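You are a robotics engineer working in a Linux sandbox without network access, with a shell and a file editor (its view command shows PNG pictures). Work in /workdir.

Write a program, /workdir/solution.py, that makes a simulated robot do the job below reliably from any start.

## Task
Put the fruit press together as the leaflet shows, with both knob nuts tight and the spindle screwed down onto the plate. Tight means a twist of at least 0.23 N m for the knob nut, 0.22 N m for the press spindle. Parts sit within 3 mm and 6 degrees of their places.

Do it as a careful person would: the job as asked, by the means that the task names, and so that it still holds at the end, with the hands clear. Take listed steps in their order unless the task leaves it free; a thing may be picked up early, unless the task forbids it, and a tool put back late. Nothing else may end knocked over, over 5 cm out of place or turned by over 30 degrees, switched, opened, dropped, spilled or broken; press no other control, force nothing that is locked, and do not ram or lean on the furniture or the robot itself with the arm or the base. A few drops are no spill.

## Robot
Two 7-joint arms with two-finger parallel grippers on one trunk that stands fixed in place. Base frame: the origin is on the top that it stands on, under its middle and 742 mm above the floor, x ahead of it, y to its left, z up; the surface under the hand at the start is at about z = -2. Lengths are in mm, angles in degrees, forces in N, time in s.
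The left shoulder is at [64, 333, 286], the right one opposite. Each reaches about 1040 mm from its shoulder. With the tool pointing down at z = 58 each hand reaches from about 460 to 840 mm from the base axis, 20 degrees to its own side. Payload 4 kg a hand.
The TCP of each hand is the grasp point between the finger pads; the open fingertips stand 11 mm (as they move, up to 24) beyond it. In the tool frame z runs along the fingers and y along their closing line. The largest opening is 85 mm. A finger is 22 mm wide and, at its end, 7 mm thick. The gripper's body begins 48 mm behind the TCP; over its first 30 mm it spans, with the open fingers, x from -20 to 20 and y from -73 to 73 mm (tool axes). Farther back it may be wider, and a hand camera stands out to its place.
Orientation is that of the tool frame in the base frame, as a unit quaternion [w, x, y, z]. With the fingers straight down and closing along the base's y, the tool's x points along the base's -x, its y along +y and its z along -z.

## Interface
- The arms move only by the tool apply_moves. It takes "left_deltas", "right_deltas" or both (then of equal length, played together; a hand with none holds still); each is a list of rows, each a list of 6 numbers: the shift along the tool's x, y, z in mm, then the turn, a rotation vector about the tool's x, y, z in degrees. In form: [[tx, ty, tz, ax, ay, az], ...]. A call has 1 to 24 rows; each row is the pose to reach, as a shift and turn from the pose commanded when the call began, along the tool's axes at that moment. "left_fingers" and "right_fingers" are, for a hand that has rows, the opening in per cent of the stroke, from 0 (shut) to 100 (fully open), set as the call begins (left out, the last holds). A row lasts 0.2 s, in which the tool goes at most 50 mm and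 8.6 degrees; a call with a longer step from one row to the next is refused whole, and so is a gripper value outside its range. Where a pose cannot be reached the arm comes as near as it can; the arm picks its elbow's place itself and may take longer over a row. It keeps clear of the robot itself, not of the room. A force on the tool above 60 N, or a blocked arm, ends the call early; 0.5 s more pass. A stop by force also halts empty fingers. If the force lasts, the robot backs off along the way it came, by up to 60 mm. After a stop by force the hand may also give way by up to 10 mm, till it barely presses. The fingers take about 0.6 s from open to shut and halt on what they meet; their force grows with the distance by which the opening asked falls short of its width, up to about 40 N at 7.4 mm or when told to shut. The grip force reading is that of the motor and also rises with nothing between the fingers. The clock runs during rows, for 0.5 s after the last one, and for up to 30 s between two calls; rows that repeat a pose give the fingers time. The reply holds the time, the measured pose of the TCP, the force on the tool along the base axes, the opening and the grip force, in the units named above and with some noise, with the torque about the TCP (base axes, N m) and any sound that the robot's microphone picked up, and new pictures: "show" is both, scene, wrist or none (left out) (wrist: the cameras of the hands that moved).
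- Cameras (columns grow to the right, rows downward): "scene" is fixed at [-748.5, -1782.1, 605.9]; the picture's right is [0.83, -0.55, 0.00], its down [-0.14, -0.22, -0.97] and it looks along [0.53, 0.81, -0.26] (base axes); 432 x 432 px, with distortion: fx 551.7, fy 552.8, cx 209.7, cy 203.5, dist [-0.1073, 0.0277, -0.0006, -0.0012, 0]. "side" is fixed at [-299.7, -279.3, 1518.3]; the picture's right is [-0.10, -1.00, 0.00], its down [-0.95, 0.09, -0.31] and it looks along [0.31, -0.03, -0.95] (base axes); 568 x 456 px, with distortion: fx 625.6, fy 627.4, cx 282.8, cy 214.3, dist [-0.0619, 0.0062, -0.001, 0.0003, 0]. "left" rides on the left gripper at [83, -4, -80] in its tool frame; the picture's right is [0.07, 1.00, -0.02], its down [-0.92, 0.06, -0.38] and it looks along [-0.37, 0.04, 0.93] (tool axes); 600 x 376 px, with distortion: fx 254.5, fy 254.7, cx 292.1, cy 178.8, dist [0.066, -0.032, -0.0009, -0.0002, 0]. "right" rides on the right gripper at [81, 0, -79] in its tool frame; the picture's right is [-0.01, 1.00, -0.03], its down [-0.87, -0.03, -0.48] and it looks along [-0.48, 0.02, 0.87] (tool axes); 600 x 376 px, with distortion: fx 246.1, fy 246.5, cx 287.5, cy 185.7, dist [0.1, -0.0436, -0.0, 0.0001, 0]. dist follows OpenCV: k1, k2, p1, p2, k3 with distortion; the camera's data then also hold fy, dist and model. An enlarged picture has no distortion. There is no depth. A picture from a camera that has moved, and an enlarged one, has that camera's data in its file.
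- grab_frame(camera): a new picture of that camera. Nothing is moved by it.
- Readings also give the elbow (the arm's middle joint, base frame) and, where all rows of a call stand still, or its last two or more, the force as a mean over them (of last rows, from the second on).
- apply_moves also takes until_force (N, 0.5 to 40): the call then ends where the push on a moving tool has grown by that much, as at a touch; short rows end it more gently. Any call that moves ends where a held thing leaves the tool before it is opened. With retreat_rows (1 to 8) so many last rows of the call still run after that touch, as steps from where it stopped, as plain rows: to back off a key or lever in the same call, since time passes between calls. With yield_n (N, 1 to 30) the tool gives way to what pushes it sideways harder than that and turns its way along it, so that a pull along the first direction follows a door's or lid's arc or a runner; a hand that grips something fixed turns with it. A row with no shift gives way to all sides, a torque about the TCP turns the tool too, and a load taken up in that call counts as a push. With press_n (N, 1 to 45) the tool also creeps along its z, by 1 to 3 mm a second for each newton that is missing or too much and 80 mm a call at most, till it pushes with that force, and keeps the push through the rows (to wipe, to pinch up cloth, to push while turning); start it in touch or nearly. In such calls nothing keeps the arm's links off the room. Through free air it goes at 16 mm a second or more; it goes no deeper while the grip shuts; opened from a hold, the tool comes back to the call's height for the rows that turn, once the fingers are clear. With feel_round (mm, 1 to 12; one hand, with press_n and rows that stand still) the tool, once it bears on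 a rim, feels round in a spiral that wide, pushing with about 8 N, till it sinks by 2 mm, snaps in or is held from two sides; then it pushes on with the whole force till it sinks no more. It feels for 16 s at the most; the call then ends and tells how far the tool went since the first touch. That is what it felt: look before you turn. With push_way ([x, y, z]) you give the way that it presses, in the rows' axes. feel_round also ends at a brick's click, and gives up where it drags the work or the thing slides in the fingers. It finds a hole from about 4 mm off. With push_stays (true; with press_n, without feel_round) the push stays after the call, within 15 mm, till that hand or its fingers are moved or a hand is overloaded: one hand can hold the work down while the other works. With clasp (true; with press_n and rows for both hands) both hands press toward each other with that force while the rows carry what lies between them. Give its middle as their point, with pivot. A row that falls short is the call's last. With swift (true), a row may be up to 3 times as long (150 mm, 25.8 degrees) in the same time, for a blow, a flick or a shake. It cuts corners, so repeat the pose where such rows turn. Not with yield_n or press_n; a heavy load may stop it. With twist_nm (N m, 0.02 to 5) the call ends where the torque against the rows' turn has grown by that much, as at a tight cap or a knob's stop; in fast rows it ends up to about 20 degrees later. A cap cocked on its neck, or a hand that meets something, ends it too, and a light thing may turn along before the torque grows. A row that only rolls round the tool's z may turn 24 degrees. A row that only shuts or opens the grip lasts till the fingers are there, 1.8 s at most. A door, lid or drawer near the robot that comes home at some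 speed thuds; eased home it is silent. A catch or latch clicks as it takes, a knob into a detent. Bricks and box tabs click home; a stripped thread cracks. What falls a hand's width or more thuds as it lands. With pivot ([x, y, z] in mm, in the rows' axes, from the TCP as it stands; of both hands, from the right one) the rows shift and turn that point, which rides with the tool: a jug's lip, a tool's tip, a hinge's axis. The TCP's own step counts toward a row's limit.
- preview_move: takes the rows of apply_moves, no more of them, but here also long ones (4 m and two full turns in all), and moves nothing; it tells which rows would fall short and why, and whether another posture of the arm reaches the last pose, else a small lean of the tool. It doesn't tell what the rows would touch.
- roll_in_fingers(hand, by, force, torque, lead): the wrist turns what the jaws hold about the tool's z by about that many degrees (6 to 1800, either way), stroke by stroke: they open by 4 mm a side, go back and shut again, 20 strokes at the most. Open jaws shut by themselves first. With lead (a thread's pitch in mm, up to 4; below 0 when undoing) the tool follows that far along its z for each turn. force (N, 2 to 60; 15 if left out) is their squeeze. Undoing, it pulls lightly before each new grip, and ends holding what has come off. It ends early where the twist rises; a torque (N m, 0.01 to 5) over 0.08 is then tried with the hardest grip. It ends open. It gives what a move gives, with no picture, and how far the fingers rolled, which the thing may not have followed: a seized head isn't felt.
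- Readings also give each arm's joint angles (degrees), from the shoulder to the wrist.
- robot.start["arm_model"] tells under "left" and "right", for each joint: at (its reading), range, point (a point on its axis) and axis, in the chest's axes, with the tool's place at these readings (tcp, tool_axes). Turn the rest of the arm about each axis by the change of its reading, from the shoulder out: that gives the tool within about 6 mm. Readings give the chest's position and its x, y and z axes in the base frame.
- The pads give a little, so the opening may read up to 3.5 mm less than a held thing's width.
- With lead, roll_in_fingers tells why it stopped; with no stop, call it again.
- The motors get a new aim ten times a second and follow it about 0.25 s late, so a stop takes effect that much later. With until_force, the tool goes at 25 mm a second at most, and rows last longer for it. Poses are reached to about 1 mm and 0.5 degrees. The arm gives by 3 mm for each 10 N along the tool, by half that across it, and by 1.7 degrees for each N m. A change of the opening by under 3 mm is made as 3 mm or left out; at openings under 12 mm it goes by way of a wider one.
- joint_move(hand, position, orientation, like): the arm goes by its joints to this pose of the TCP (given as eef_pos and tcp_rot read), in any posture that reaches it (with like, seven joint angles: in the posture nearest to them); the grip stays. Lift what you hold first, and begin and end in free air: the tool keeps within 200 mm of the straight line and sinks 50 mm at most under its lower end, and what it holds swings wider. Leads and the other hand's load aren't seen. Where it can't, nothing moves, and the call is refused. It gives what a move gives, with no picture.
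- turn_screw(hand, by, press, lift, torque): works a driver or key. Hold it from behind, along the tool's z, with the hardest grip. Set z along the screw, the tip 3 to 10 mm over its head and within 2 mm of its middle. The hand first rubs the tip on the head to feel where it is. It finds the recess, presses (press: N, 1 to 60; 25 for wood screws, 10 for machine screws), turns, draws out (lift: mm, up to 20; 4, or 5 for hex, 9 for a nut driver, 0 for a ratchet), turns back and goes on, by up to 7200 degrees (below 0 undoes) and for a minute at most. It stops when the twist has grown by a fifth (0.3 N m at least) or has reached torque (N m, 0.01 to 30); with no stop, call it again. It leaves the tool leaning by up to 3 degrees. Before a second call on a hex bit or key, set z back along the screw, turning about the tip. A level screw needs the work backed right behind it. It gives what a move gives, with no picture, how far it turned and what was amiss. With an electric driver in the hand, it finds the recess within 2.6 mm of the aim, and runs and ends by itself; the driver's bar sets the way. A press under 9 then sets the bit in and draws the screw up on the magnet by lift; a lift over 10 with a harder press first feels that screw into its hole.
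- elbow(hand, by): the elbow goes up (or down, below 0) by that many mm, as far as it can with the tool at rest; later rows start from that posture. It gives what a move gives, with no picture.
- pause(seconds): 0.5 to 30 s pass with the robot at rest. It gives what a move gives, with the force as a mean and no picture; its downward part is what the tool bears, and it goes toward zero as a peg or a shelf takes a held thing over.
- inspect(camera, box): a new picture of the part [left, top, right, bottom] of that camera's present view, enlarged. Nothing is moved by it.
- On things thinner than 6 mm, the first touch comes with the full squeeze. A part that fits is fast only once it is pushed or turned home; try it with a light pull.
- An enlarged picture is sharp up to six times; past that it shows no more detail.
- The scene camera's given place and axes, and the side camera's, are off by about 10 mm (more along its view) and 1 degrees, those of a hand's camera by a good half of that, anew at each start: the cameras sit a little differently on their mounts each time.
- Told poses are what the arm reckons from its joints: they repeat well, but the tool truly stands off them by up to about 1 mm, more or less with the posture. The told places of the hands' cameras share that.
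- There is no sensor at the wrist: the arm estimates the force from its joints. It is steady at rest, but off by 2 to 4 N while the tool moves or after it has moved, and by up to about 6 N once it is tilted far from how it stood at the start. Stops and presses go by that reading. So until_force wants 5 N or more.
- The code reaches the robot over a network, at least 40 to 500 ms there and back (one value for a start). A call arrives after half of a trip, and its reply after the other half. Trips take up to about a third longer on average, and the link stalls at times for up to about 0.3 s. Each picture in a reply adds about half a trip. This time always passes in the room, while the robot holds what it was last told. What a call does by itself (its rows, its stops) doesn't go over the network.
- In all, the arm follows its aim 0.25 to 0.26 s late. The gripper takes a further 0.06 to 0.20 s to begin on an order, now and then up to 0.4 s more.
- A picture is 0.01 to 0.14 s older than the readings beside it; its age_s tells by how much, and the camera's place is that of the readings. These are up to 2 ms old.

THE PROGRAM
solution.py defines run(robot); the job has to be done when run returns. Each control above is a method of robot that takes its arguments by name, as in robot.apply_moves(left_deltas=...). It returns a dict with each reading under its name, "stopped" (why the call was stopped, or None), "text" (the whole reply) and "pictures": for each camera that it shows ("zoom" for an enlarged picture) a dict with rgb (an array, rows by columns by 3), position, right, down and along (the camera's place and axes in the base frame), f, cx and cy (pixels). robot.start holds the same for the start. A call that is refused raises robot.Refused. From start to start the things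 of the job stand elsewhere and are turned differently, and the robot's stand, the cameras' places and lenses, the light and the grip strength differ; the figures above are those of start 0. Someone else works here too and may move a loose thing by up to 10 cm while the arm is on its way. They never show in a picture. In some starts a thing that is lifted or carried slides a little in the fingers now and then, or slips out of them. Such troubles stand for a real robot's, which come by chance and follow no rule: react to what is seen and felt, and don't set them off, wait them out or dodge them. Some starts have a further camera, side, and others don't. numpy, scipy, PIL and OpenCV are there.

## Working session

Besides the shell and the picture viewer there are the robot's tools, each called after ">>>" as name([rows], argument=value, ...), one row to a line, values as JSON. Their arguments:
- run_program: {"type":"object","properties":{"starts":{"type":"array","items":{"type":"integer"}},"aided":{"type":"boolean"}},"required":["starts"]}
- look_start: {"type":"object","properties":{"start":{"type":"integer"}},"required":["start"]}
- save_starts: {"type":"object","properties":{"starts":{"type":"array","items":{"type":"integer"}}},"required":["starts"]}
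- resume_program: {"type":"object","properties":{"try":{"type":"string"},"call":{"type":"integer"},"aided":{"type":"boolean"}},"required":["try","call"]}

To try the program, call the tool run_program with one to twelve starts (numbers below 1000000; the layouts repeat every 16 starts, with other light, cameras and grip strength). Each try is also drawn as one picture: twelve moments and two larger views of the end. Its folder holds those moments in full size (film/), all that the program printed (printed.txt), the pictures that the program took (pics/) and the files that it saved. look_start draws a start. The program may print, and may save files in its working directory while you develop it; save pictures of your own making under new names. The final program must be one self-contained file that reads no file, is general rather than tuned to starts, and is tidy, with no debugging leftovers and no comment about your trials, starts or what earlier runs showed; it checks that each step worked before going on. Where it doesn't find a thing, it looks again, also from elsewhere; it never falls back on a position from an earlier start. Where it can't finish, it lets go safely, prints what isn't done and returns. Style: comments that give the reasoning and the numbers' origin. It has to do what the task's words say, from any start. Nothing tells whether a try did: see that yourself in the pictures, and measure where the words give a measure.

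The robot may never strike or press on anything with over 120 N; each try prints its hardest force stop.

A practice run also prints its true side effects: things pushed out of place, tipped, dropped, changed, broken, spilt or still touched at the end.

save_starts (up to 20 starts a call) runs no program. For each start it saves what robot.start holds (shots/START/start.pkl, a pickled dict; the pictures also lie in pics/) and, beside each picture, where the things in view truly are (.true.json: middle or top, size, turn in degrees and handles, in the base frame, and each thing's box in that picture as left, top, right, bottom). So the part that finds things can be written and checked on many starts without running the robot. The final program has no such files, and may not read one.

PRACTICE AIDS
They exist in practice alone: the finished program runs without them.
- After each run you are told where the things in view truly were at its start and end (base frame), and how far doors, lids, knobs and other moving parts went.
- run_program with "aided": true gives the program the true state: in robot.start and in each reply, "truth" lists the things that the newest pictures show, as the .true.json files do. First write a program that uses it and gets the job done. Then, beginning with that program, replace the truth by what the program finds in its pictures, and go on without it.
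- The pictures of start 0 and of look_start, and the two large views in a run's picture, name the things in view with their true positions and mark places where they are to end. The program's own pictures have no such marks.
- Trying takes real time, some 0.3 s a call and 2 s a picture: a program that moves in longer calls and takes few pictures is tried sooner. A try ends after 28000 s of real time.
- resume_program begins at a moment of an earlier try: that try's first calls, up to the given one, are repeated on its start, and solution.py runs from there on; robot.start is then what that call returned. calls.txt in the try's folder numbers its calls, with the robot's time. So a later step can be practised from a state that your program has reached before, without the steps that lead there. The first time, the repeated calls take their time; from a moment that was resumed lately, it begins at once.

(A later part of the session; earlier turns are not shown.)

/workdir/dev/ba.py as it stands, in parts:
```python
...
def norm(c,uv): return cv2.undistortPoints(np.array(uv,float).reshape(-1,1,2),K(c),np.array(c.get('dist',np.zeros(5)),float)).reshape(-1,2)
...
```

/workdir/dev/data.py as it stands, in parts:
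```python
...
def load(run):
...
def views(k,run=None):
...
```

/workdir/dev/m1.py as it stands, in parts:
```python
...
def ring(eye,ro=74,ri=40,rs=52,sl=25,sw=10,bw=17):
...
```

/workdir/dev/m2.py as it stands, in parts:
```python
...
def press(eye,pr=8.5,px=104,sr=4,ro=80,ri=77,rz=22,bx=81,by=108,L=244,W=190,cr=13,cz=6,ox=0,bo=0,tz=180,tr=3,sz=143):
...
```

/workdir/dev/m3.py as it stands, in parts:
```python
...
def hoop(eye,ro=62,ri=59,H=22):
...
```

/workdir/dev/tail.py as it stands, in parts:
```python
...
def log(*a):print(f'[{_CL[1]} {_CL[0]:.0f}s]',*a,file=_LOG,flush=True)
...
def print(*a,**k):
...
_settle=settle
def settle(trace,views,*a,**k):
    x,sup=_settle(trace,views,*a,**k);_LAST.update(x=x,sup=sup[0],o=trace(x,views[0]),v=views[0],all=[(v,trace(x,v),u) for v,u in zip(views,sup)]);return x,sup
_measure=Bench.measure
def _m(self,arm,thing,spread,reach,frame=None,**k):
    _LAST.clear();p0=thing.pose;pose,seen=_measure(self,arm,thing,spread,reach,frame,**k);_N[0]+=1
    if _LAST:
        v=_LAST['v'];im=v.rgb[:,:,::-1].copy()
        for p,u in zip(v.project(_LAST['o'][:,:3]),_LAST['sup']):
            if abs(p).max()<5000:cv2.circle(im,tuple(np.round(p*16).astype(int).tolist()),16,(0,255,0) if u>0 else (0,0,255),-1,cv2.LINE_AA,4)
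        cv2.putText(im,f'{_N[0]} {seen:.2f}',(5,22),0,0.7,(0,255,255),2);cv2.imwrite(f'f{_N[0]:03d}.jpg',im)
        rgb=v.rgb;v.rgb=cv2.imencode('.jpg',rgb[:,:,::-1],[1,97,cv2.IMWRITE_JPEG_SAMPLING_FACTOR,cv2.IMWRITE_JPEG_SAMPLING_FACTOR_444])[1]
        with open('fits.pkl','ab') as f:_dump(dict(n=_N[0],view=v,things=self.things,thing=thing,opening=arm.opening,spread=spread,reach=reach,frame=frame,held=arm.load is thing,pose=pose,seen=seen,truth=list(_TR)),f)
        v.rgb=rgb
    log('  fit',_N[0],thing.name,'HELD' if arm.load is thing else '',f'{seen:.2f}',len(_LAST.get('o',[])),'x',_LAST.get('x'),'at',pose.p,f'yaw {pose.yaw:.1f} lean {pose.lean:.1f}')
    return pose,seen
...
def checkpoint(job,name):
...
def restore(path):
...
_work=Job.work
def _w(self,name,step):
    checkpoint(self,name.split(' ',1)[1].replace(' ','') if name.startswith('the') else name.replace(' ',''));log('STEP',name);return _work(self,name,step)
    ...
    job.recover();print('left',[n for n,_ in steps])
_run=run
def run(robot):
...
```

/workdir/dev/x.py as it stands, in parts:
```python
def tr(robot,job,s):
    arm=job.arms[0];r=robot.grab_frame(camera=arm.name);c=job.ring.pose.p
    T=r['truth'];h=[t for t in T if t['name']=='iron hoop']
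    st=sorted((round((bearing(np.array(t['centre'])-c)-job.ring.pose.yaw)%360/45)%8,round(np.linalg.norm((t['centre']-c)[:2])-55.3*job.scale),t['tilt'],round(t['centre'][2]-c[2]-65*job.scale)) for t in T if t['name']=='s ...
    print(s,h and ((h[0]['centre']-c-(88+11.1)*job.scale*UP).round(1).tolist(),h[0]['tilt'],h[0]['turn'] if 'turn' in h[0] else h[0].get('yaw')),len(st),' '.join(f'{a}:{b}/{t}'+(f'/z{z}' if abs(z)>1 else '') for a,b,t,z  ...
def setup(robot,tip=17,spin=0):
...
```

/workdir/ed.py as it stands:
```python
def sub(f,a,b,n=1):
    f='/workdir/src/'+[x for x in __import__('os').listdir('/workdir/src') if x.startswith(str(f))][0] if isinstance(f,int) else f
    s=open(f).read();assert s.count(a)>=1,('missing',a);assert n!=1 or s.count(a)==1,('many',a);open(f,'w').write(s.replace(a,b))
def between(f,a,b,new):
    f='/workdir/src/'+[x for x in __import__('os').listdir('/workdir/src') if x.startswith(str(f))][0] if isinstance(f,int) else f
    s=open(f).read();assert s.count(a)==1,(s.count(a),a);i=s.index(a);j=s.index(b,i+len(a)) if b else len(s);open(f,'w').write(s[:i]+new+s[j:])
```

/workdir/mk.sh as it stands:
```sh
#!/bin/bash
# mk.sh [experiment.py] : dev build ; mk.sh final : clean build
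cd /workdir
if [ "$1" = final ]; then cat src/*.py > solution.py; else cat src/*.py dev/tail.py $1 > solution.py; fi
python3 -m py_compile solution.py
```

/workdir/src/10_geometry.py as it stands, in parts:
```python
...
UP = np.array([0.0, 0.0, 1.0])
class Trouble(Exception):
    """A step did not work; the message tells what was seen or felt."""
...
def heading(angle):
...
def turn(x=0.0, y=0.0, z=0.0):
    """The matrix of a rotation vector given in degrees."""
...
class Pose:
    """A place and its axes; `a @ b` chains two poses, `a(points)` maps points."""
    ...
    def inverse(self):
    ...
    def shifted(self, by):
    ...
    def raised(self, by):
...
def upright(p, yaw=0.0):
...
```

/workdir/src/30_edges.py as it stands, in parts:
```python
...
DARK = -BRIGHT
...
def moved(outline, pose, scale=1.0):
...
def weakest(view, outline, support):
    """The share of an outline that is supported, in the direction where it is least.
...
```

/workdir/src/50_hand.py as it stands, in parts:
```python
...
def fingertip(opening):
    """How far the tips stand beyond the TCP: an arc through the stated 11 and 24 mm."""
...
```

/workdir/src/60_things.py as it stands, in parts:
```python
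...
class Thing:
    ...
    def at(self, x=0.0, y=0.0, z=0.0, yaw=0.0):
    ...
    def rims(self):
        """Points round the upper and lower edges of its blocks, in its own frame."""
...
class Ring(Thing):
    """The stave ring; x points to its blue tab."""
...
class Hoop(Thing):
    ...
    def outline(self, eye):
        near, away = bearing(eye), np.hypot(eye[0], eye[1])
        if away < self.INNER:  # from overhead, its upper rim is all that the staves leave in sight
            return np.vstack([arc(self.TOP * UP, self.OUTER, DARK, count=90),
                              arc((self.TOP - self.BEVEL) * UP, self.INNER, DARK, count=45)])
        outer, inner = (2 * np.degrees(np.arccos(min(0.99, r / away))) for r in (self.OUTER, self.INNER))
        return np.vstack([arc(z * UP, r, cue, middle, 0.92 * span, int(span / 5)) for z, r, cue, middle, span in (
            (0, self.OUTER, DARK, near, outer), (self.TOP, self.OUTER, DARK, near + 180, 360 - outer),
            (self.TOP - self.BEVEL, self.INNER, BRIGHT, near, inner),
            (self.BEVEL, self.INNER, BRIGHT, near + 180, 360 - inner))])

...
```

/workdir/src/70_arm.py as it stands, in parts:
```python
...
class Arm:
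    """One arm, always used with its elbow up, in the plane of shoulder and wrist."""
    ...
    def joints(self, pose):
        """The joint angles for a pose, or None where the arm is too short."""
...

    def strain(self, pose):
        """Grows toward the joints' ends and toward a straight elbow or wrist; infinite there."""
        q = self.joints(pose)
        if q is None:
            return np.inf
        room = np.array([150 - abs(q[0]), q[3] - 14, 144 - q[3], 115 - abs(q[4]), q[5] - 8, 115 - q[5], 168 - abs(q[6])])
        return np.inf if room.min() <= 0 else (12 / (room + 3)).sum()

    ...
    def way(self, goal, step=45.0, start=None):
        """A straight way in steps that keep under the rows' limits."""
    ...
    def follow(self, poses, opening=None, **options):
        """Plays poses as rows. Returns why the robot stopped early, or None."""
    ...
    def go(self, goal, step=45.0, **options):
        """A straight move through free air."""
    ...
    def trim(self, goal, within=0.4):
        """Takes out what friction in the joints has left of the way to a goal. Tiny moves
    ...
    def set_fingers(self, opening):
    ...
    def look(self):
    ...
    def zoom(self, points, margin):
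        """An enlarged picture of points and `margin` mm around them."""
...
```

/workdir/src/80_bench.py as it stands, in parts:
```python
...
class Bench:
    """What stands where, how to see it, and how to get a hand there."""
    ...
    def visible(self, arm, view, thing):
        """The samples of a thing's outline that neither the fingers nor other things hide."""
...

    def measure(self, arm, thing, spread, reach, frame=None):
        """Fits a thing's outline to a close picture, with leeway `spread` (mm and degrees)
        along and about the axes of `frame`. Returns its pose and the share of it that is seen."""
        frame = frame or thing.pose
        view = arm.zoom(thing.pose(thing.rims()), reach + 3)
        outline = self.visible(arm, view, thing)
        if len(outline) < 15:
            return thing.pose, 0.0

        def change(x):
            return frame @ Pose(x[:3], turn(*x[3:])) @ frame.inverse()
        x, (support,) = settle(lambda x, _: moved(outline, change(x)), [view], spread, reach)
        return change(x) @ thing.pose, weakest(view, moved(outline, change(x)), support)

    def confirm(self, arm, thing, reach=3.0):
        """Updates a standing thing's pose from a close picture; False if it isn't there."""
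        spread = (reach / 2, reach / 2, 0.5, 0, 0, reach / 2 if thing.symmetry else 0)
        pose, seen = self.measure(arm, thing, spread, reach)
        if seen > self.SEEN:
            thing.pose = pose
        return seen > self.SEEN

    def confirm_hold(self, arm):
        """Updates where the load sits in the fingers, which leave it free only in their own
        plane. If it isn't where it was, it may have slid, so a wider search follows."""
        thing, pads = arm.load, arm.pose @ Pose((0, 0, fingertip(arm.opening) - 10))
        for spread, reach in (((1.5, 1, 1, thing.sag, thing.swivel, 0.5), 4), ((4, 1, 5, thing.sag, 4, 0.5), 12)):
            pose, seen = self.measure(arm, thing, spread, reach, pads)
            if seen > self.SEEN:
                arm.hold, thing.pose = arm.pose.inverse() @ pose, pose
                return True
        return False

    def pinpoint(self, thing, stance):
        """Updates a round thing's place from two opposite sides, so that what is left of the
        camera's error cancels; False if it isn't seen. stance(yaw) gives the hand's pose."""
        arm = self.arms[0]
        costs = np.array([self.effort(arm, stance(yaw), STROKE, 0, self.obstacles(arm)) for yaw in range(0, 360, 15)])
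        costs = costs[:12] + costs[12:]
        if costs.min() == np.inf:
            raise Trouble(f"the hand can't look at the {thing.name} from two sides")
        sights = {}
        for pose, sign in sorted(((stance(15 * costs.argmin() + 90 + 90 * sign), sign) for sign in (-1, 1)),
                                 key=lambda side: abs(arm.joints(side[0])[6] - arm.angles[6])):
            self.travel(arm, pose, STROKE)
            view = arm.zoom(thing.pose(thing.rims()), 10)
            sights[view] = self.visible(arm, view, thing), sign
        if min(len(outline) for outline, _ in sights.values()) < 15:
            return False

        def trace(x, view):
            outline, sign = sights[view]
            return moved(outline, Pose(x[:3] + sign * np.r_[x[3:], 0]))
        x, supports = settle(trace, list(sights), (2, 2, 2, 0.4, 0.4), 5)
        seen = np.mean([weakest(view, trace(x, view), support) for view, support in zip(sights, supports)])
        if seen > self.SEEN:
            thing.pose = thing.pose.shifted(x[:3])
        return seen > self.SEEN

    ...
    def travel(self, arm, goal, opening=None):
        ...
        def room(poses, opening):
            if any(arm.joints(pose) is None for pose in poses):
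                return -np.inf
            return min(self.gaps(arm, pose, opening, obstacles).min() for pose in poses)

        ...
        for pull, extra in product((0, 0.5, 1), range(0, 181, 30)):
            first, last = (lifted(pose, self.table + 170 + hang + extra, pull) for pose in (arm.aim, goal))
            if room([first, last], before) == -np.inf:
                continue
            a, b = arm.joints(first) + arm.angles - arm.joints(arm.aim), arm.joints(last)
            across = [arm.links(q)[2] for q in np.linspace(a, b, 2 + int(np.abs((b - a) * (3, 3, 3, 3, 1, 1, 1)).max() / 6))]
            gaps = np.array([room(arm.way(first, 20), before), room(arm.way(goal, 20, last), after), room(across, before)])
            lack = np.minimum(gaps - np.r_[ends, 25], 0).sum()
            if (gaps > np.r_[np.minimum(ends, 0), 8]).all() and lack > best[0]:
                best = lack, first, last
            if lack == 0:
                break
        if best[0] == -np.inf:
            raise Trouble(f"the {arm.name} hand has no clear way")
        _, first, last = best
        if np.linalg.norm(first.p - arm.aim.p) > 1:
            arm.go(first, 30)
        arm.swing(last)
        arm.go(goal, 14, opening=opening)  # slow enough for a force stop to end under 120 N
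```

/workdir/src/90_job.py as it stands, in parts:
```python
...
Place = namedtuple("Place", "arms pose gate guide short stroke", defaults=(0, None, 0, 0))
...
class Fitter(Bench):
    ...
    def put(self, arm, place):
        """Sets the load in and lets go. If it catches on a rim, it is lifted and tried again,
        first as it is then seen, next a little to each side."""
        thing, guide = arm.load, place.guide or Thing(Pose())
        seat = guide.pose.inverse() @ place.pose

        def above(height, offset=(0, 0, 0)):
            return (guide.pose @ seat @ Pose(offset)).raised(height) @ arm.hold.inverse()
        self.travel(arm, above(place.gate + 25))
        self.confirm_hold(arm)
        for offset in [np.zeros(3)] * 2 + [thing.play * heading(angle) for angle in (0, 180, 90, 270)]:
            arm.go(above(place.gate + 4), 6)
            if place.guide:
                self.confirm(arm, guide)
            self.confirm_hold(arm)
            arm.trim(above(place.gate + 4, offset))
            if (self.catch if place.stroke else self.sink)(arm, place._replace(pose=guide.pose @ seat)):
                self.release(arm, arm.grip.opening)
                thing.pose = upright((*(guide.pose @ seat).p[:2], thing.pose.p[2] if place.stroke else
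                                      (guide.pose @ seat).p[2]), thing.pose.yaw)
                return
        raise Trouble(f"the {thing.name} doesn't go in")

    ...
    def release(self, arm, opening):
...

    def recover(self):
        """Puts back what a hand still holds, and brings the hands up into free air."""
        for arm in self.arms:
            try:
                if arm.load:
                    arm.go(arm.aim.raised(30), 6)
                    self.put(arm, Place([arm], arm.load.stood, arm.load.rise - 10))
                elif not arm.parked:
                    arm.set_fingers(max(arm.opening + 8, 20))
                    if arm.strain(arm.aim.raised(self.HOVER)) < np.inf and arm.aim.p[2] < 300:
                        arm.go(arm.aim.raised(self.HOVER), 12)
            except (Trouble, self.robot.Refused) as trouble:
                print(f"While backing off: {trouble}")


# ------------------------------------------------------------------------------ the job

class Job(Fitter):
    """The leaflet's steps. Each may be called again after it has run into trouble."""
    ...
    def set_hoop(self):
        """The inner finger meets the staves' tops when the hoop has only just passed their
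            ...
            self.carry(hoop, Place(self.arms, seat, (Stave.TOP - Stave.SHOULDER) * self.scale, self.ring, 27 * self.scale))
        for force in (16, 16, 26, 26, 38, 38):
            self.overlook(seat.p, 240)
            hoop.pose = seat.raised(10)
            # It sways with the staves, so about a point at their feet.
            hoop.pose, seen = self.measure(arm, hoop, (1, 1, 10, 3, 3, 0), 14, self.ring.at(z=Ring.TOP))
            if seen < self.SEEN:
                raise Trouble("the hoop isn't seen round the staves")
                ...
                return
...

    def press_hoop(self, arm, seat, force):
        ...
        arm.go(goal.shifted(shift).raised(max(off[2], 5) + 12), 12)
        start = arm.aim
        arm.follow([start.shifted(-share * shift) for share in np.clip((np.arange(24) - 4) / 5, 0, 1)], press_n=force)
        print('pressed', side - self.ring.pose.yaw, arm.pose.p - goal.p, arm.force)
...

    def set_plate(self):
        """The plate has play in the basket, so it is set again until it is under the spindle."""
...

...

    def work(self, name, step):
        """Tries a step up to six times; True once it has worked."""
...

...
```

View /workdir/v/a.png

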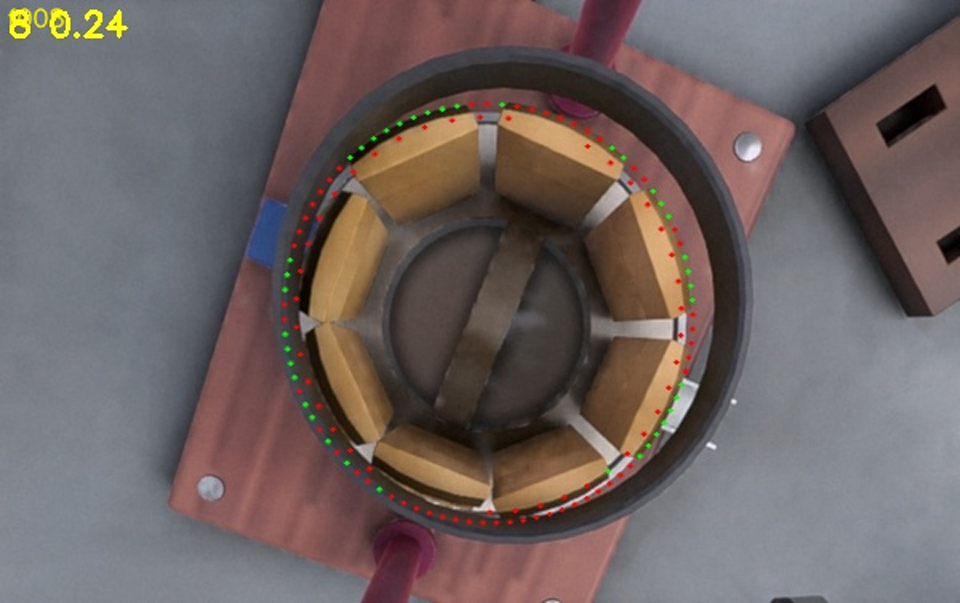

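```bash
cd /workdir && python3 - <<'EOF'
from ed import *
between(80,"    def measure(self","    def confirm(self",'''    def measure(self, arm, thing, spread, reach, frame=None, guesses=np.zeros((1, 6))):
        """Fits a thing's outline to a close picture. Returns its pose and the share that is seen.

        The fit starts from each of the `guesses` and has the leeway `spread`, both in mm and
        degrees along and about the axes of `frame`."""
        frame = frame or thing.pose

        def change(x):
            return frame @ Pose(x[:3], turn(*x[3:])) @ frame.inverse()
        view = arm.zoom(np.vstack([(change(guess) @ thing.pose)(thing.rims()) for guess in guesses]), reach + 3)
        outline, fits = self.visible(arm, view, thing), [(thing.pose, 0.0)]
        for guess in guesses if len(outline) >= 15 else ():
            x, (support,) = settle(lambda x, _: moved(outline, change(guess + x)), [view], spread, reach)
            fits.append((change(guess + x) @ thing.pose, weakest(view, moved(outline, change(guess + x)), support)))
        return max(fits, key=lambda fit: fit[1])

''')
between(80,"    def confirm_hold(self","    def pinpoint(self",'''    def confirm_hold(self, arm):
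        """Updates where the load sits in the fingers; False if it isn't seen there.

        One picture tells little about distance, so a small shift is put down to sliding
        downward and swinging. Only if that doesn't explain the picture is the search widened."""
        thing, pads = arm.load, upright(arm.pose((0, 0, fingertip(arm.opening) - 10)), arm.pose.yaw)
        slid = [(x, 0, z, 0, swing * thing.swivel, 0) for x in (0, -4, 4) for z in (0, -5, -10) for swing in (0, -2, 2)]
        for sideways, guesses in ((0.25, slid[:1]), (1.0, slid)):
            pose, seen = self.measure(arm, thing, (sideways, 1, 2, thing.sag, thing.swivel, 0.5), 4, pads, np.array(guesses))
            if seen > self.SEEN:
                arm.hold, thing.pose = arm.pose.inverse() @ pose, pose
                return True
        return False

''')
sub(80,"if any(arm.joints(pose) is None for pose in poses):","if not all(map(arm.reaches, poses)):")
sub(80,"and lack > best[0]:","and lack > best[0] + 2:")
sub(80,"""            if lack == 0:
                break""","""            if best[0] > -2:
                break""")
sub(70,'''    def strain(self, pose):''','''    def reaches(self, pose):
        """Whether elbow and wrist are within their ranges at a pose."""
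        q = self.joints(pose)
        return q is not None and 3 < q[3] < 145 and q[5] < 117

    def strain(self, pose):''')
sub(90,'''            hoop.pose = seat.raised(10)
            # It sways with the staves, so about a point at their feet.
            hoop.pose, seen = self.measure(arm, hoop, (1, 1, 10, 3, 3, 0), 14, self.ring.at(z=Ring.TOP))
''','''            hoop.pose = seat
            hoop.pose, seen = self.measure(arm, hoop, (1, 1, 6, 2, 2, 0), 6, self.ring.at(z=Ring.TOP), sways)
''')
sub(90,'''        for force in (16, 16, 26, 26, 38, 38):''','''        # It sways with the staves, which can lean by some 4 degrees in their slots.
        sways = np.array([(0, 0, z, *lean) for z in (0, 11, 22) for lean in [0 * UP] + [3.5 * heading(a) for a in self.SLOTS]])
        for force in (16, 16, 26, 26, 38, 38):''')
sub(90,'''        for offset in [np.zeros(3)] * 2 + [thing.play * heading(angle) for angle in (0, 180, 90, 270)]:
            arm.go(above(place.gate + 4), 6)''','''        for along, across in ((0, 0), (0, 0), (1.3, 0), (-1.3, 0), (0, 1), (0, -1), (2.6, 0), (-2.6, 0)):
            arm.go(above(place.gate + 4), 6)''')
sub(90,"arm.trim(above(place.gate + 4, offset))","arm.trim(above(place.gate + 4).shifted(thing.play * turn(z=arm.aim.yaw) @ (along, across, 0)))")
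sub(90,'''        def above(height, offset=(0, 0, 0)):
            return (guide.pose @ seat @ Pose(offset)).raised(height) @ arm.hold.inverse()''','''        def above(height):
            return (guide.pose @ seat).raised(height) @ arm.hold.inverse()''')
sub(90,"""first as it is then seen, next a little to each side.""","""first as it is then seen, next a little to each side, and most of all along the line of sight.""")
between(90,"    def recover(self):","# ------------------------------------------------------------------------------ the job",'''    def back_off(self):
        """Puts back what a hand still holds, and brings the hands up into free air."""
        for arm in self.arms:
            if arm.load:
                arm.go(arm.aim.raised(30), 6)
                self.put(arm, Place([arm], arm.load.stood, arm.load.rise - 10))
            elif not arm.parked:
                arm.set_fingers(max(arm.opening + 8, 20))
                if arm.reaches(arm.aim.raised(self.HOVER)) and arm.aim.p[2] < 300:
                    arm.go(arm.aim.raised(self.HOVER), 12)

    def let_go(self):
        """Lowers what could not be put anywhere until it rests, so that it doesn't fall."""
        for arm in self.arms:
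            if arm.load:
                arm.follow(arm.way(arm.aim.raised(self.table - arm.load.pose.p[2]), 5), until_force=self.TOUCH)
                self.release(arm, arm.grip.opening)


''')
between(90,"    def work(self, name, step):",None,'''    def work(self, name, step, tries=6):
        """Tries a step until it has worked; False if it never does."""
        for number in range(tries):
            try:
                if number:
                    self.back_off()
                step()
                return True
            except (Trouble, self.robot.Refused) as trouble:
                print(f"Trouble with {name}: {trouble}")
        return False


def run(robot):
    job = Job(robot)
    steps = job.steps()
    while steps and job.work(*steps[0]):
        del steps[0]
    if not job.work("clearing the hands", job.back_off, 1):
        job.work("letting go", job.let_go, 1)
    print("Not done: " + ", ".join(name for name, _ in steps) if steps else "The press is put together and tight.")
''')
between('/workdir/dev/tail.py',"def _w(self,name,step):","_run=run",'''def _w(self,name,step,tries=3):
    checkpoint(self,name.split(' ',1)[1].replace(' ','') if name.startswith('the') else name.replace(' ',''));log('STEP',name);return _work(self,name,step,tries)
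Job.work=_w
def finish(job,first,last=99,tries=2):
    steps=job.steps()[first:last]
    while steps and job.work(*steps[0],tries):del steps[0]
    print('left',[n for n,_ in steps])
''')
EOF
cat dev/h.py > dev/x.py; cat >> dev/x.py <<'EOF'
def main(robot):
    job=restore('/workdir/runs/024_start2/ck_hoop.pkl')
    ov=Job.overlook
    def o(self,*a):ov(self,*a);tr(robot,job,'  true')
    Job.overlook=o
    job.press.pose=job.press.pose.raised(-job.scale)
    finish(job,10,tries=1)
EOF
./mk.sh dev/x.py
```

```text
(no output)
```

>>> resume_program(try="024_start2", call=260, aided=true)

```text
start 2: the program ran to its end; ended at 589 s after 9 calls; force stops 0; side effects: fp hoop is still touched; picture: runs/033_start2/film.png
truly, at the start (base frame, mm): stave ring middle [361.0, 482.0, 10.0], turned -93.0 degrees; stave middle [199.0, 136.0, 59.0], turned 47.0 degrees; stave middle [166.0, 101.0, 59.0], turned 47.0 degrees; stave middle [133.0, 66.0, 59.0], turned 50.0 degrees; stave middle [100.0, 31.0, 59.0], turned 42.0 degrees; stave middle [242.0, 95.0, 59.0], turned -133.0 degrees; stave middle [209.0, 60.0, 59.0], turned -133.0 degrees; stave middle [176.0, 25.0, 59.0], turned -133.0 degrees; stave middle [144.0, -10.0, 59.0], turned -133.0 degrees; iron hoop middle [334.0, -195.0, 9.0], turned -114.0 degrees; pressing plate middle [521.0, 636.0, 48.0], turned -102.0 degrees; cross beam middle [194.0, 442.0, 14.0], turned -97.0 degrees; knob nut middle [238.0, 705.0, 8.0], turned -90.0 degrees; knob nut middle [430.0, 670.0, 8.0], turned -83.0 degrees; press spindle middle [498.0, -45.0, 51.0], turned 33.0 degrees; spindle block middle [498.0, -45.0, 19.0], turned -115.0 degrees
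truly, at the end (base frame, mm): stave ring middle [397.0, 212.0, 35.0], turned -101.0 degrees; stave middle [396.0, 266.0, 85.0], turned -11.0 degrees; stave middle [357.0, 258.0, 85.0], turned 34.0 degrees; stave middle [335.0, 224.0, 85.0], turned 79.0 degrees; stave middle [343.0, 184.0, 85.0], turned 124.0 degrees; stave middle [377.0, 162.0, 85.0], turned 170.0 degrees; stave middle [417.0, 171.0, 85.0], turned -146.0 degrees; stave middle [439.0, 204.0, 85.0], turned -100.0 degrees; stave middle [430.0, 244.0, 85.0], turned -56.0 degrees; iron hoop middle [335.0, -195.0, 65.0], turned -115.0 degrees; pressing plate middle [521.0, 636.0, 48.0], turned -102.0 degrees; cross beam middle [194.0, 442.0, 14.0], turned -97.0 degrees; knob nut middle [238.0, 705.0, 8.0], turned -90.0 degrees; knob nut middle [430.0, 670.0, 8.0], turned -83.0 degrees; press spindle middle [498.0, -45.0, 51.0], turned 33.0 degrees; cider apple middle [482.0, -289.0, 35.0], turned -61.0 degrees
                                                                                                                      ~~~~~^^^^^^^^^^^^^^^^^^^^^^^^
  File "solution.py", line 1296, in take
    self.confirm_hold(arm)
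    ~~~~~~~~~~~~~~~~~^^^^^
  File "solution.py", line 1084, in confirm_hold
    pose, seen = self.measure(arm, thing, (sideways, 1, 2, thing.sag, thing.swivel, 0.5), 4, pads, np.array(guesses))
                 ~~~~~~~~~~~~^^^^^^^^^^^^^^^^^^^^^^^^^^^^^^^^^^^^^^^^^^^^^^^^^^^^^^^^^^^^^^^^^^^^^^^^^^^^^^^^^^^^^^^^
TypeError: _m() takes from 5 to 6 positional arguments but 7 were given
```

```bash
cd /workdir && python3 - <<'EOF'
from ed import *
T='/workdir/dev/tail.py'
sub(T,"x,sup=_settle(trace,views,*a,**k);_LAST.update(","x,sup=_settle(trace,views,*a,**k);w=weakest(views[0],trace(x,views[0]),sup[0])\n    if w<_LAST.get('w',0):return x,sup\n    _LAST.update(w=w,")
sub(T,"def _m(self,arm,thing,spread,reach,frame=None,**k):","def _m(self,arm,thing,spread,reach,frame=None,*a,**k):")
sub(T,"_measure(self,arm,thing,spread,reach,frame,**k)","_measure(self,arm,thing,spread,reach,frame,*a,**k)")
sub(T,"""'x',_LAST.get('x'),'at',pose.p,f'yaw {pose.yaw:.1f} lean {pose.lean:.1f}')""","""'x',_LAST.get('x'),'at',pose.p,f'yaw {pose.yaw:.1f} lean {pose.lean:.1f}',f'({len(a[0])} guesses)' if a and len(a[0])>1 else '',_err(thing,pose))""")
sub(T,"_measure=Bench.measure","""_MID={'stave':(3.2,0,59),'stave ring':(11,0,11.5),'iron hoop':(0,0,11.1),'pressing plate':(0,0,51.5),'cross beam':(0,0,16),'knob nut':(0,0,9),'press spindle':(0,0,48)}
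def _err(thing,pose):
    T=[t for t in _TR if t['name']==thing.name]
    if not T or thing.name not in _MID:return ''
    m=pose(thing.scale*np.array(_MID[thing.name]));t=min(T,key=lambda t:np.linalg.norm(t['centre']-m));return f"TRUE-fit {(t['centre']-m).round(1).tolist()} tilt {t['tilt']}"
_measure=Bench.measure""")
EOF
./mk.sh dev/x.py
```

```text
(no output)
```

>>> resume_program(try="024_start2", call=260, aided=true)

```text
start 2: the program ran to its end; ended at 632 s after 31 calls; force stops 0; side effects: none; picture: runs/034_start2/film.png
truly, at the start (base frame, mm): stave ring middle [361.0, 482.0, 10.0], turned -93.0 degrees; stave middle [199.0, 136.0, 59.0], turned 47.0 degrees; stave middle [166.0, 101.0, 59.0], turned 47.0 degrees; stave middle [133.0, 66.0, 59.0], turned 50.0 degrees; stave middle [100.0, 31.0, 59.0], turned 42.0 degrees; stave middle [242.0, 95.0, 59.0], turned -133.0 degrees; stave middle [209.0, 60.0, 59.0], turned -133.0 degrees; stave middle [176.0, 25.0, 59.0], turned -133.0 degrees; stave middle [144.0, -10.0, 59.0], turned -133.0 degrees; iron hoop middle [334.0, -195.0, 9.0], turned -114.0 degrees; pressing plate middle [521.0, 636.0, 48.0], turned -102.0 degrees; cross beam middle [194.0, 442.0, 14.0], turned -97.0 degrees; knob nut middle [238.0, 705.0, 8.0], turned -90.0 degrees; knob nut middle [430.0, 670.0, 8.0], turned -83.0 degrees; press spindle middle [498.0, -45.0, 51.0], turned 33.0 degrees; spindle block middle [498.0, -45.0, 19.0], turned -115.0 degrees
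truly, at the end (base frame, mm): stave ring middle [398.0, 213.0, 35.0], turned -101.0 degrees; stave middle [397.0, 267.0, 85.0], turned -11.0 degrees; stave middle [358.0, 257.0, 85.0], turned 33.0 degrees; stave middle [338.0, 224.0, 85.0], turned 79.0 degrees; stave middle [346.0, 187.0, 85.0], turned 124.0 degrees; stave middle [380.0, 167.0, 86.0], turned 169.0 degrees; stave middle [418.0, 175.0, 86.0], turned -146.0 degrees; stave middle [439.0, 207.0, 86.0], turned -101.0 degrees; stave middle [431.0, 244.0, 85.0], turned -56.0 degrees; iron hoop middle [389.0, 222.0, 123.0], turned -86.0 degrees; pressing plate middle [521.0, 636.0, 48.0], turned -102.0 degrees; cross beam middle [194.0, 442.0, 14.0], turned -97.0 degrees; knob nut middle [238.0, 705.0, 8.0], turned -90.0 degrees; knob nut middle [430.0, 670.0, 8.0], turned -83.0 degrees; press spindle middle [498.0, -45.0, 51.0], turned 33.0 degrees; leaflet middle [709.0, 259.0, 126.0], turned -98.0 degrees
  true ([-7.3, -4.9, 21.5], 5, -84.0) 8 0:-3/4 1:-4/5 2:-3/4 3:-1/1 7:-1/1 244.2 [ 1.9  0.2 -0.3]
hoop 0.58 [-6.49 -4.83 11.75]
pressed 45.0 [-0.15  0.51 11.1 ] [-1.4  1.4 15.9]
Trouble with the hoop: the left hand did not arrive (stopped in row 3 (left hand): the held thing left the tool; the commanded pose is now the measured one)
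left ['the hoop', 'the plate', 'the beam', 'knob nut 1', 'knob nut 2', 'the spindle']
```

```bash
cd /workdir && tail -12 runs/034_start2/log.txt | cut -c1-330; python3 mont.py v/a.png 1 1.4 $(ls runs/034_start2/f0*.jpg | tail -1)
```

```text
[25 612s]   fit 8 iron hoop  0.58 80 x [-0.28 -0.55  1.22  2.47 -2.34  0.  ] at [379.67 209.1  118.8 ] yaw -10.8 lean 6.9 (27 guesses) TRUE-fit [0.4, 0.6, 9.7] tilt 5
[25 612s] P hoop 0.58 [-6.49 -4.83 11.75]
[26 614s]     apply l (2, [2.0, 0.0, -7.6, 0.0, 0.0, 0.0])  -> [372.8, 265.7, 251.7] F [1.0, -0.2, 0.0] Tz -0.03 op 84.8 0.0 q3 5.4 q7 87.5  
[27 622s]     joint l   -> [431.0, 245.3, 252.4] F [-0.9, 0.2, -1.4] Tz 0.04 op 84.8 0.1 q3 3.0 q7 -46.0  
[28 623s]     apply l (4, [0.0, 0.0, 30.6, 0.0, 0.0, 0.0]) {'left_fingers': 44.2} -> [431.5, 245.4, 221.0] F [-0.2, 1.5, 1.3] Tz 0.11 op 37.1 0.0 q3 0.2 q7 -46.8  
[29 625s]     apply l (5, [0.0, 0.0, 46.3, 0.0, 0.0, 0.0])  -> [431.4, 244.9, 174.8] F [0.7, 0.3, 1.0] Tz 0.11 op 37.1 0.0 q3 0.2 q7 -46.8  
[30 631s]     apply l (24, [8.1, -0.1, 0.0, 0.0, 0.0, 0.0]) {'press_n': 16} -> [438.0, 250.3, 162.3] F [-1.4, 1.4, 15.9] Tz 0.0 op 37.1 8.7 q3 0.6 q7 -46.4  
[30 631s] P pressed 45.0 [-0.15  0.51 11.1 ] [-1.4  1.4 15.9]
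[31 632s]     apply l (7, [-0.5, -0.1, -58.9, -0.6, 0.3, 0.1])  -> [437.6, 249.9, 182.0] F [0.3, 1.6, -2.2] Tz 0.07 op 38.4 0.0 q3 0.5 q7 -46.1 stopped in row 3 (left hand): the held thing left the tool; the commanded pose is now the measured one ['stopped in row 3 (left hand): the held thing left the tool; the commanded pose is
[31 632s] P Trouble with the hoop: the left hand did not arrive (stopped in row 3 (left hand): the held thing left the tool; the commanded pose is now the measured one)
[31 632s] P left ['the hoop', 'the plate', 'the beam', 'knob nut 1', 'knob nut 2', 'the spindle']
[31 632s] real 61 cpu 2
```

View /workdir/v/a.png

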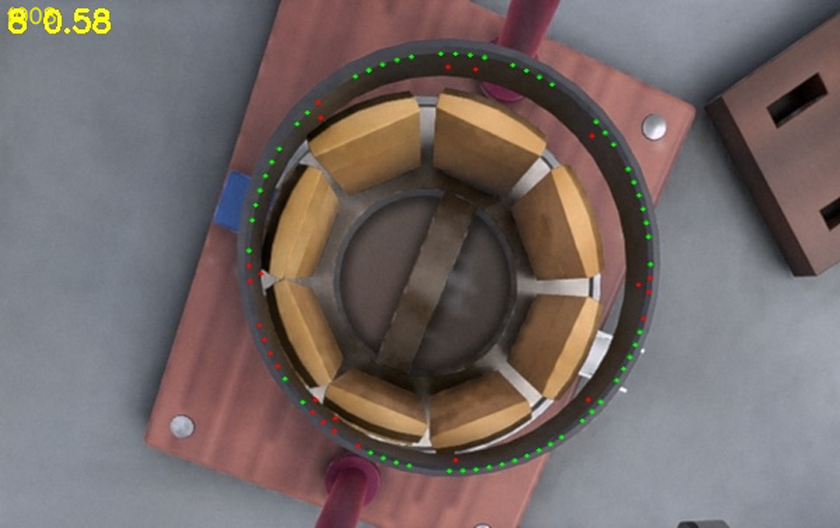

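```bash
cd /workdir && python3 - <<'EOF'
from ed import *
sub(90,"            hoop.pose = seat\n","            hoop.pose = seat.raised(22)\n")
sub(90,"for z in (0, 11, 22) for lean","for z in (0, -7, -14, -21) for lean")
sub(60,"self.INNER, DARK, count=45)","self.INNER, DARK, count=60)")
sub(60,"self.OUTER, DARK, count=90)","self.OUTER, DARK, count=60)")
sub('/workdir/dev/h.py',"h[0]['tilt'],h[0]['turn'] if 'turn' in h[0] else h[0].get('yaw'))","h[0]['tilt'],h[0].get('turn'),h[0].get('size'))")
EOF
cat dev/h.py > dev/x.py; cat >> dev/x.py <<'EOF'
def main(robot):
    job=restore('/workdir/runs/024_start2/ck_hoop.pkl');arm=job.arms[0]
    ov=Job.overlook
    def o(self,*a):ov(self,*a);tr(robot,job,'  true')
    Job.overlook=o
    fo=Arm.follow
    def f(self,poses,*a,**k):
        if 'press_n' not in k:return fo(self,poses,*a,**k)
        z0=job.ring.at(z=88+22.2).p[2]+fingertip(37.5);h=poses[0].p[2]-z0-12+3
        for i,dz in ((0,3),(0,0),(6,-2),(8,-3),(9,-4),(9,-7),(9,-10),(9,-14),(9,-18),(9,-22),(9,-26),(9,-30)):
            p=poses[i].raised(z0+h+dz-poses[i].p[2]);fo(self,self.way(p,2)+[p]);tr(robot,job,f'{i} cmd {h+dz:.0f} at {self.pose.p[2]-z0:.1f}')
            if self.force[2]>22:break
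        cv2.imwrite('z.jpg',arm.look().rgb[:,:,::-1]);arm.follow(arm.way(arm.aim.raised(60),10));arm.follow(arm.way(arm.aim.raised(30),10));tr(robot,job,'up');raise Trouble('end')
    Arm.follow=f
    finish(job,10,11,tries=1)
EOF
./mk.sh dev/x.py
```

```text
(no output)
```

>>> resume_program(try="024_start2", call=260, aided=true)

```text
start 2: the program ran to its end; ended at 655 s after 58 calls; force stops 0; side effects: none; picture: runs/035_start2/film.png
truly, at the start (base frame, mm): stave ring middle [361.0, 482.0, 10.0], turned -93.0 degrees; stave middle [199.0, 136.0, 59.0], turned 47.0 degrees; stave middle [166.0, 101.0, 59.0], turned 47.0 degrees; stave middle [133.0, 66.0, 59.0], turned 50.0 degrees; stave middle [100.0, 31.0, 59.0], turned 42.0 degrees; stave middle [242.0, 95.0, 59.0], turned -133.0 degrees; stave middle [209.0, 60.0, 59.0], turned -133.0 degrees; stave middle [176.0, 25.0, 59.0], turned -133.0 degrees; stave middle [144.0, -10.0, 59.0], turned -133.0 degrees; iron hoop middle [334.0, -195.0, 9.0], turned -114.0 degrees; pressing plate middle [521.0, 636.0, 48.0], turned -102.0 degrees; cross beam middle [194.0, 442.0, 14.0], turned -97.0 degrees; knob nut middle [238.0, 705.0, 8.0], turned -90.0 degrees; knob nut middle [430.0, 670.0, 8.0], turned -83.0 degrees; press spindle middle [498.0, -45.0, 51.0], turned 33.0 degrees; spindle block middle [498.0, -45.0, 19.0], turned -115.0 degrees
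truly, at the end (base frame, mm): stave ring middle [397.0, 212.0, 35.0], turned -101.0 degrees; stave middle [396.0, 266.0, 85.0], turned -12.0 degrees; stave middle [357.0, 258.0, 85.0], turned 35.0 degrees; stave middle [336.0, 224.0, 85.0], turned 79.0 degrees; stave middle [344.0, 187.0, 86.0], turned 125.0 degrees; stave middle [376.0, 166.0, 86.0], turned 170.0 degrees; stave middle [414.0, 174.0, 86.0], turned -146.0 degrees; stave middle [436.0, 204.0, 85.0], turned -100.0 degrees; stave middle [428.0, 243.0, 85.0], turned -56.0 degrees; iron hoop middle [386.0, 221.0, 120.0], turned -87.0 degrees; pressing plate middle [521.0, 636.0, 48.0], turned -102.0 degrees; cross beam middle [194.0, 442.0, 14.0], turned -97.0 degrees; knob nut middle [238.0, 705.0, 8.0], turned -90.0 degrees; knob nut middle [430.0, 670.0, 8.0], turned -83.0 degrees; press spindle middle [498.0, -45.0, 51.0], turned 33.0 degrees; leaflet middle [709.0, 259.0, 126.0], turned -98.0 degrees
  true ([-6.4, 1.1, 22.5], 4, None, [119.0, 119.0, 21.0]) 8 0:-3/4 1:-2/3 2:0/1 7:-2/3 243.8 [ 2.4 -0.7  1.3]
hoop 0.65 [-5.78  0.71 21.24]
0 cmd 27 at 27.4 ([-6.4, 1.1, 22.5], 4, None, [119.0, 119.0, 21.0]) 8 0:-3/4 1:-2/3 2:0/1 7:-2/3 178.5 [ 3.2 -0.5  0.6]
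0 cmd 24 at 25.1 ([-6.4, 1.1, 22.5], 3, None, [119.0, 119.0, 21.0]) 8 0:-3/4 1:-2/3 2:0/1 7:-2/3 176.2 [2.  0.3 3.6]
6 cmd 22 at 24.9 ([-4.4, 1.1, 23.5], 2, None, [119.0, 119.0, 21.0]) 8 0:-2/2 1:-1/2 7:-2/1 176.0 [-1.6  0.4  7.6]
8 cmd 21 at 24.8 ([-2.4, 0.1, 24.5], 1, None, [119.0, 119.0, 21.0]) 8 0:-2/1 175.9 [-0.4  0.   7.5]
9 cmd 20 at 20.6 ([0.6, 10.1, 19.5], 5, None, [119.0, 119.0, 21.0]) 8 0:-2/2 5:-4/4 6:-5/5 7:-4/4 171.7 [ 1.5  1.8 -0.1]
9 cmd 17 at 18.6 ([0.6, 10.1, 19.5], 5, None, [119.0, 119.0, 21.0]) 8 0:-2/2 4:-1/1 5:-4/4 6:-5/6 7:-4/5 169.7 [3.3 1.9 3.6]
9 cmd 14 at 13.7 ([-0.4, 7.1, 5.5], 10, None, [119.0, 119.0, 21.0]) 8 0:-2/2 1:-1/2 5:-3/3 6:-4/4 7:-4/4 164.8 [ 0.9 -0.5  0. ]
9 cmd 10 at 10.1 ([-0.4, 7.1, 5.5], 10, None, [119.0, 119.0, 21.0]) 8 0:-2/2 1:-1/2 5:-3/3 6:-4/4 7:-4/4 161.2 [1.2 1.3 2.5]
9 cmd 6 at 6.3 ([-0.4, 7.1, 5.5], 10, None, [119.0, 119.0, 21.0]) 8 0:-2/2 1:-1/2 5:-3/3 6:-4/4 7:-4/4 157.4 [ 1.   0.4 -0.1]
9 cmd 2 at 3.5 ([-0.4, 7.1, 5.5], 10, None, [119.0, 119.0, 21.0]) 8 0:-2/2 1:-2/2 5:-3/4 6:-4/5 7:-4/5 154.6 [4.1 2.5 1.8]
9 cmd -2 at 1.2 ([1.6, 8.1, 4.5], 11, None, [119.0, 119.0, 21.0]) 8 0:-2/2 1:-1/1 4:-2/1 5:-4/5 6:-4/6 7:-3/5 152.3 [2.3 5.1 6.4]
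9 cmd -6 at 0.3 ([1.6, 7.1, 3.5], 11, None, [119.0, 119.0, 21.0]) 8 0:-2/2 1:-1/1 3:-1/1 4:-2/2 5:-4/4 6:-4/5 7:-4/4 151.4 [ 2.3  3.7 11.5]
up ([-0.4, 7.1, 2.5], 10, None, [119.0, 119.0, 21.0]) 8 0:-2/3 1:-2/2 4:-2/1 5:-3/4 6:-4/5 7:-4/5 236.1 [-0.3 -1.  -2.6]
Trouble with the hoop: end
left ['the hoop']
```

```bash
cd /workdir && python3 - <<'EOF'
from ed import *
between(90,"        start = arm.aim\n        arm.follow([start.shifted(-share","    def set_plate",'''        arm.follow([arm.aim] * 16, press_n=force)
        print('pressed', side - self.ring.pose.yaw, arm.pose.p - goal.p, arm.force)
        arm.follow(arm.way(arm.aim.shifted(-off * (1, 1, 0)), 1) + [arm.aim.shifted(-off * (1, 1, 0))] * 3, press_n=force)
        print('dragged', arm.pose.p - goal.p, arm.force)
        for _ in range(2):
            arm.follow(arm.way(goal.raised(self.HOVER), 10))

''')
sub('/workdir/dev/h.py',"h[0]['tilt'],h[0].get('turn'),h[0].get('size'))","h[0]['tilt'])")
EOF
cat dev/h.py > dev/x.py; cat >> dev/x.py <<'EOF'
def main(robot):
    job=restore('/workdir/runs/024_start2/ck_hoop.pkl');arm=job.arms[0]
    ov=Job.overlook
    def o(self,*a):ov(self,*a);tr(robot,job,'  true')
    Job.overlook=o
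    fo=Arm.follow
    def f(self,poses,*a,**k):
        r=fo(self,poses,*a,**k)
        if 'press_n' in k:tr(robot,job,'   ')
        return r
    Arm.follow=f
    finish(job,10,11,tries=1)
EOF
./mk.sh dev/x.py
```

```text
(no output)
```

>>> resume_program(try="024_start2", call=260, aided=true)

```text
start 2: the program ran to its end; ended at 713 s after 80 calls; force stops 0; side effects: none; picture: runs/036_start2/film.png
truly, at the start (base frame, mm): stave ring middle [361.0, 482.0, 10.0], turned -93.0 degrees; stave middle [199.0, 136.0, 59.0], turned 47.0 degrees; stave middle [166.0, 101.0, 59.0], turned 47.0 degrees; stave middle [133.0, 66.0, 59.0], turned 50.0 degrees; stave middle [100.0, 31.0, 59.0], turned 42.0 degrees; stave middle [242.0, 95.0, 59.0], turned -133.0 degrees; stave middle [209.0, 60.0, 59.0], turned -133.0 degrees; stave middle [176.0, 25.0, 59.0], turned -133.0 degrees; stave middle [144.0, -10.0, 59.0], turned -133.0 degrees; iron hoop middle [334.0, -195.0, 9.0], turned -114.0 degrees; pressing plate middle [521.0, 636.0, 48.0], turned -102.0 degrees; cross beam middle [194.0, 442.0, 14.0], turned -97.0 degrees; knob nut middle [238.0, 705.0, 8.0], turned -90.0 degrees; knob nut middle [430.0, 670.0, 8.0], turned -83.0 degrees; press spindle middle [498.0, -45.0, 51.0], turned 33.0 degrees; spindle block middle [498.0, -45.0, 19.0], turned -115.0 degrees
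truly, at the end (base frame, mm): stave ring middle [398.0, 215.0, 35.0], turned -99.0 degrees; stave middle [396.0, 268.0, 85.0], turned -10.0 degrees; stave middle [357.0, 260.0, 85.0], turned 35.0 degrees; stave middle [336.0, 225.0, 85.0], turned 81.0 degrees; stave middle [345.0, 186.0, 85.0], turned 126.0 degrees; stave middle [380.0, 164.0, 85.0], turned 172.0 degrees; stave middle [418.0, 174.0, 85.0], turned -144.0 degrees; stave middle [439.0, 208.0, 85.0], turned -99.0 degrees; stave middle [430.0, 247.0, 85.0], turned -55.0 degrees; iron hoop middle [386.0, 216.0, 121.0], turned -84.0 degrees; pressing plate middle [521.0, 636.0, 48.0], turned -102.0 degrees; cross beam middle [194.0, 442.0, 14.0], turned -97.0 degrees; knob nut middle [238.0, 705.0, 8.0], turned -90.0 degrees; knob nut middle [430.0, 670.0, 8.0], turned -83.0 degrees; press spindle middle [498.0, -45.0, 51.0], turned 33.0 degrees; stave rack middle [171.0, 63.0, 9.0], turned -133.0 degrees
  true ([-6.3, 1.1, 22.6], 4) 8 0:-3/4 1:-2/3 2:-1/1 7:-2/3 244.1 [2.5 0.5 1. ]
hoop 0.67 [-5.49  0.17 21.45]
    ([0.7, 10.1, 4.6], 9) 8 0:-3/2 3:2/1 4:0/1 5:-3/5 6:-6/5 7:-6/5 156.4 [ 0.1 -0.9 15.7]
pressed 0.0 [-2.91 -1.96  5.2 ] [ 0.1 -0.9 15.7]
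    ([3.7, 11.1, 5.6], 9) 8 0:-1/2 3:2/1 4:-2/3 5:-6/6 6:-7/6 7:-5/6 154.1 [-2.6 -4.5 15.8]
dragged [ 1.09 -3.26  2.9 ] [-2.6 -4.5 15.8]
  true ([-1.3, 9.1, 3.6], 7) 8 0:-3/3 1:0/2 4:0/1 5:-4/3 6:-6/4 7:-6/5 244.0 [3.7 1.3 0.1]
hoop 0.52 [-0.97  6.95  3.15]
    ([-2.3, 9.1, -0.4], 7) 8 0:-2/4 1:-1/4 4:-2/1 5:-6/5 6:-6/4 7:-6/5 153.1 [-2.  -1.  15.5]
pressed -90.0 [0.1  4.93 1.9 ] [-2.  -1.  15.5]
    ([-0.3, 4.1, 2.6], 4) 8 0:0/1 1:0/2 2:1/2 3:-1/2 4:-2/2 5:-5/3 6:-4/1 7:-3/1 152.3 [-1.6  2.8 16.4]
dragged [ 0.5  -0.47  1.1 ] [-1.6  2.8 16.4]
  true ([-1.3, 7.1, 0.6], 5) 8 0:-2/3 1:0/4 4:-2/2 5:-7/5 6:-6/3 7:-4/3 243.9 [ 0.  -0.4 -0.8]
hoop 0.49 [-0.78  5.94  4.9 ]
    ([-1.3, 5.1, 1.6], 4) 8 0:-1/2 1:0/4 2:1/2 4:-2/2 5:-6/4 6:-5/2 7:-3/2 153.5 [ 1.4  1.  26.2]
pressed -90.0 [3.8  3.33 2.3 ] [ 1.4  1.  26.2]
    ([-1.3, 1.1, 3.6], 3) 8 0:-1/1 1:1/1 2:2/1 3:-1/3 4:-2/2 5:-3/1 6:-2/1 7:-2/1 153.3 [-1.2  3.  26.2]
dragged [ 3.6  -1.17  2.1 ] [-1.2  3.  26.2]
  true ([-2.3, 2.1, 3.6], 2) 8 0:-1/1 1:1/1 3:-1/2 4:-2/1 5:-3/1 6:-3/1 7:-3/1 243.5 [ 2.4  1.6 -0.4]
hoop 0.49 [-1.6   1.6   8.17]
    ([1.7, 2.1, 3.6], 1) 8 6:-3/2 153.2 [ 1.3  1.5 26.3]
pressed -45.0 [1.95 0.09 2.  ] [ 1.3  1.5 26.3]
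    ([2.7, 0.1, 4.6], 2) 8 0:1/1 2:2/1 3:1/1 4:-1/1 6:-2/3 7:-1/1 153.2 [-1.5  2.3 27.3]
dragged [ 2.95 -1.51  2.  ] [-1.5  2.3 27.3]
  true ([-0.3, 2.1, 3.6], 0) 8 6:-3/1 244.2 [ 2.3  0.1 -0.4]
Trouble with the hoop: the hoop isn't seen round the staves
left ['the hoop']
```

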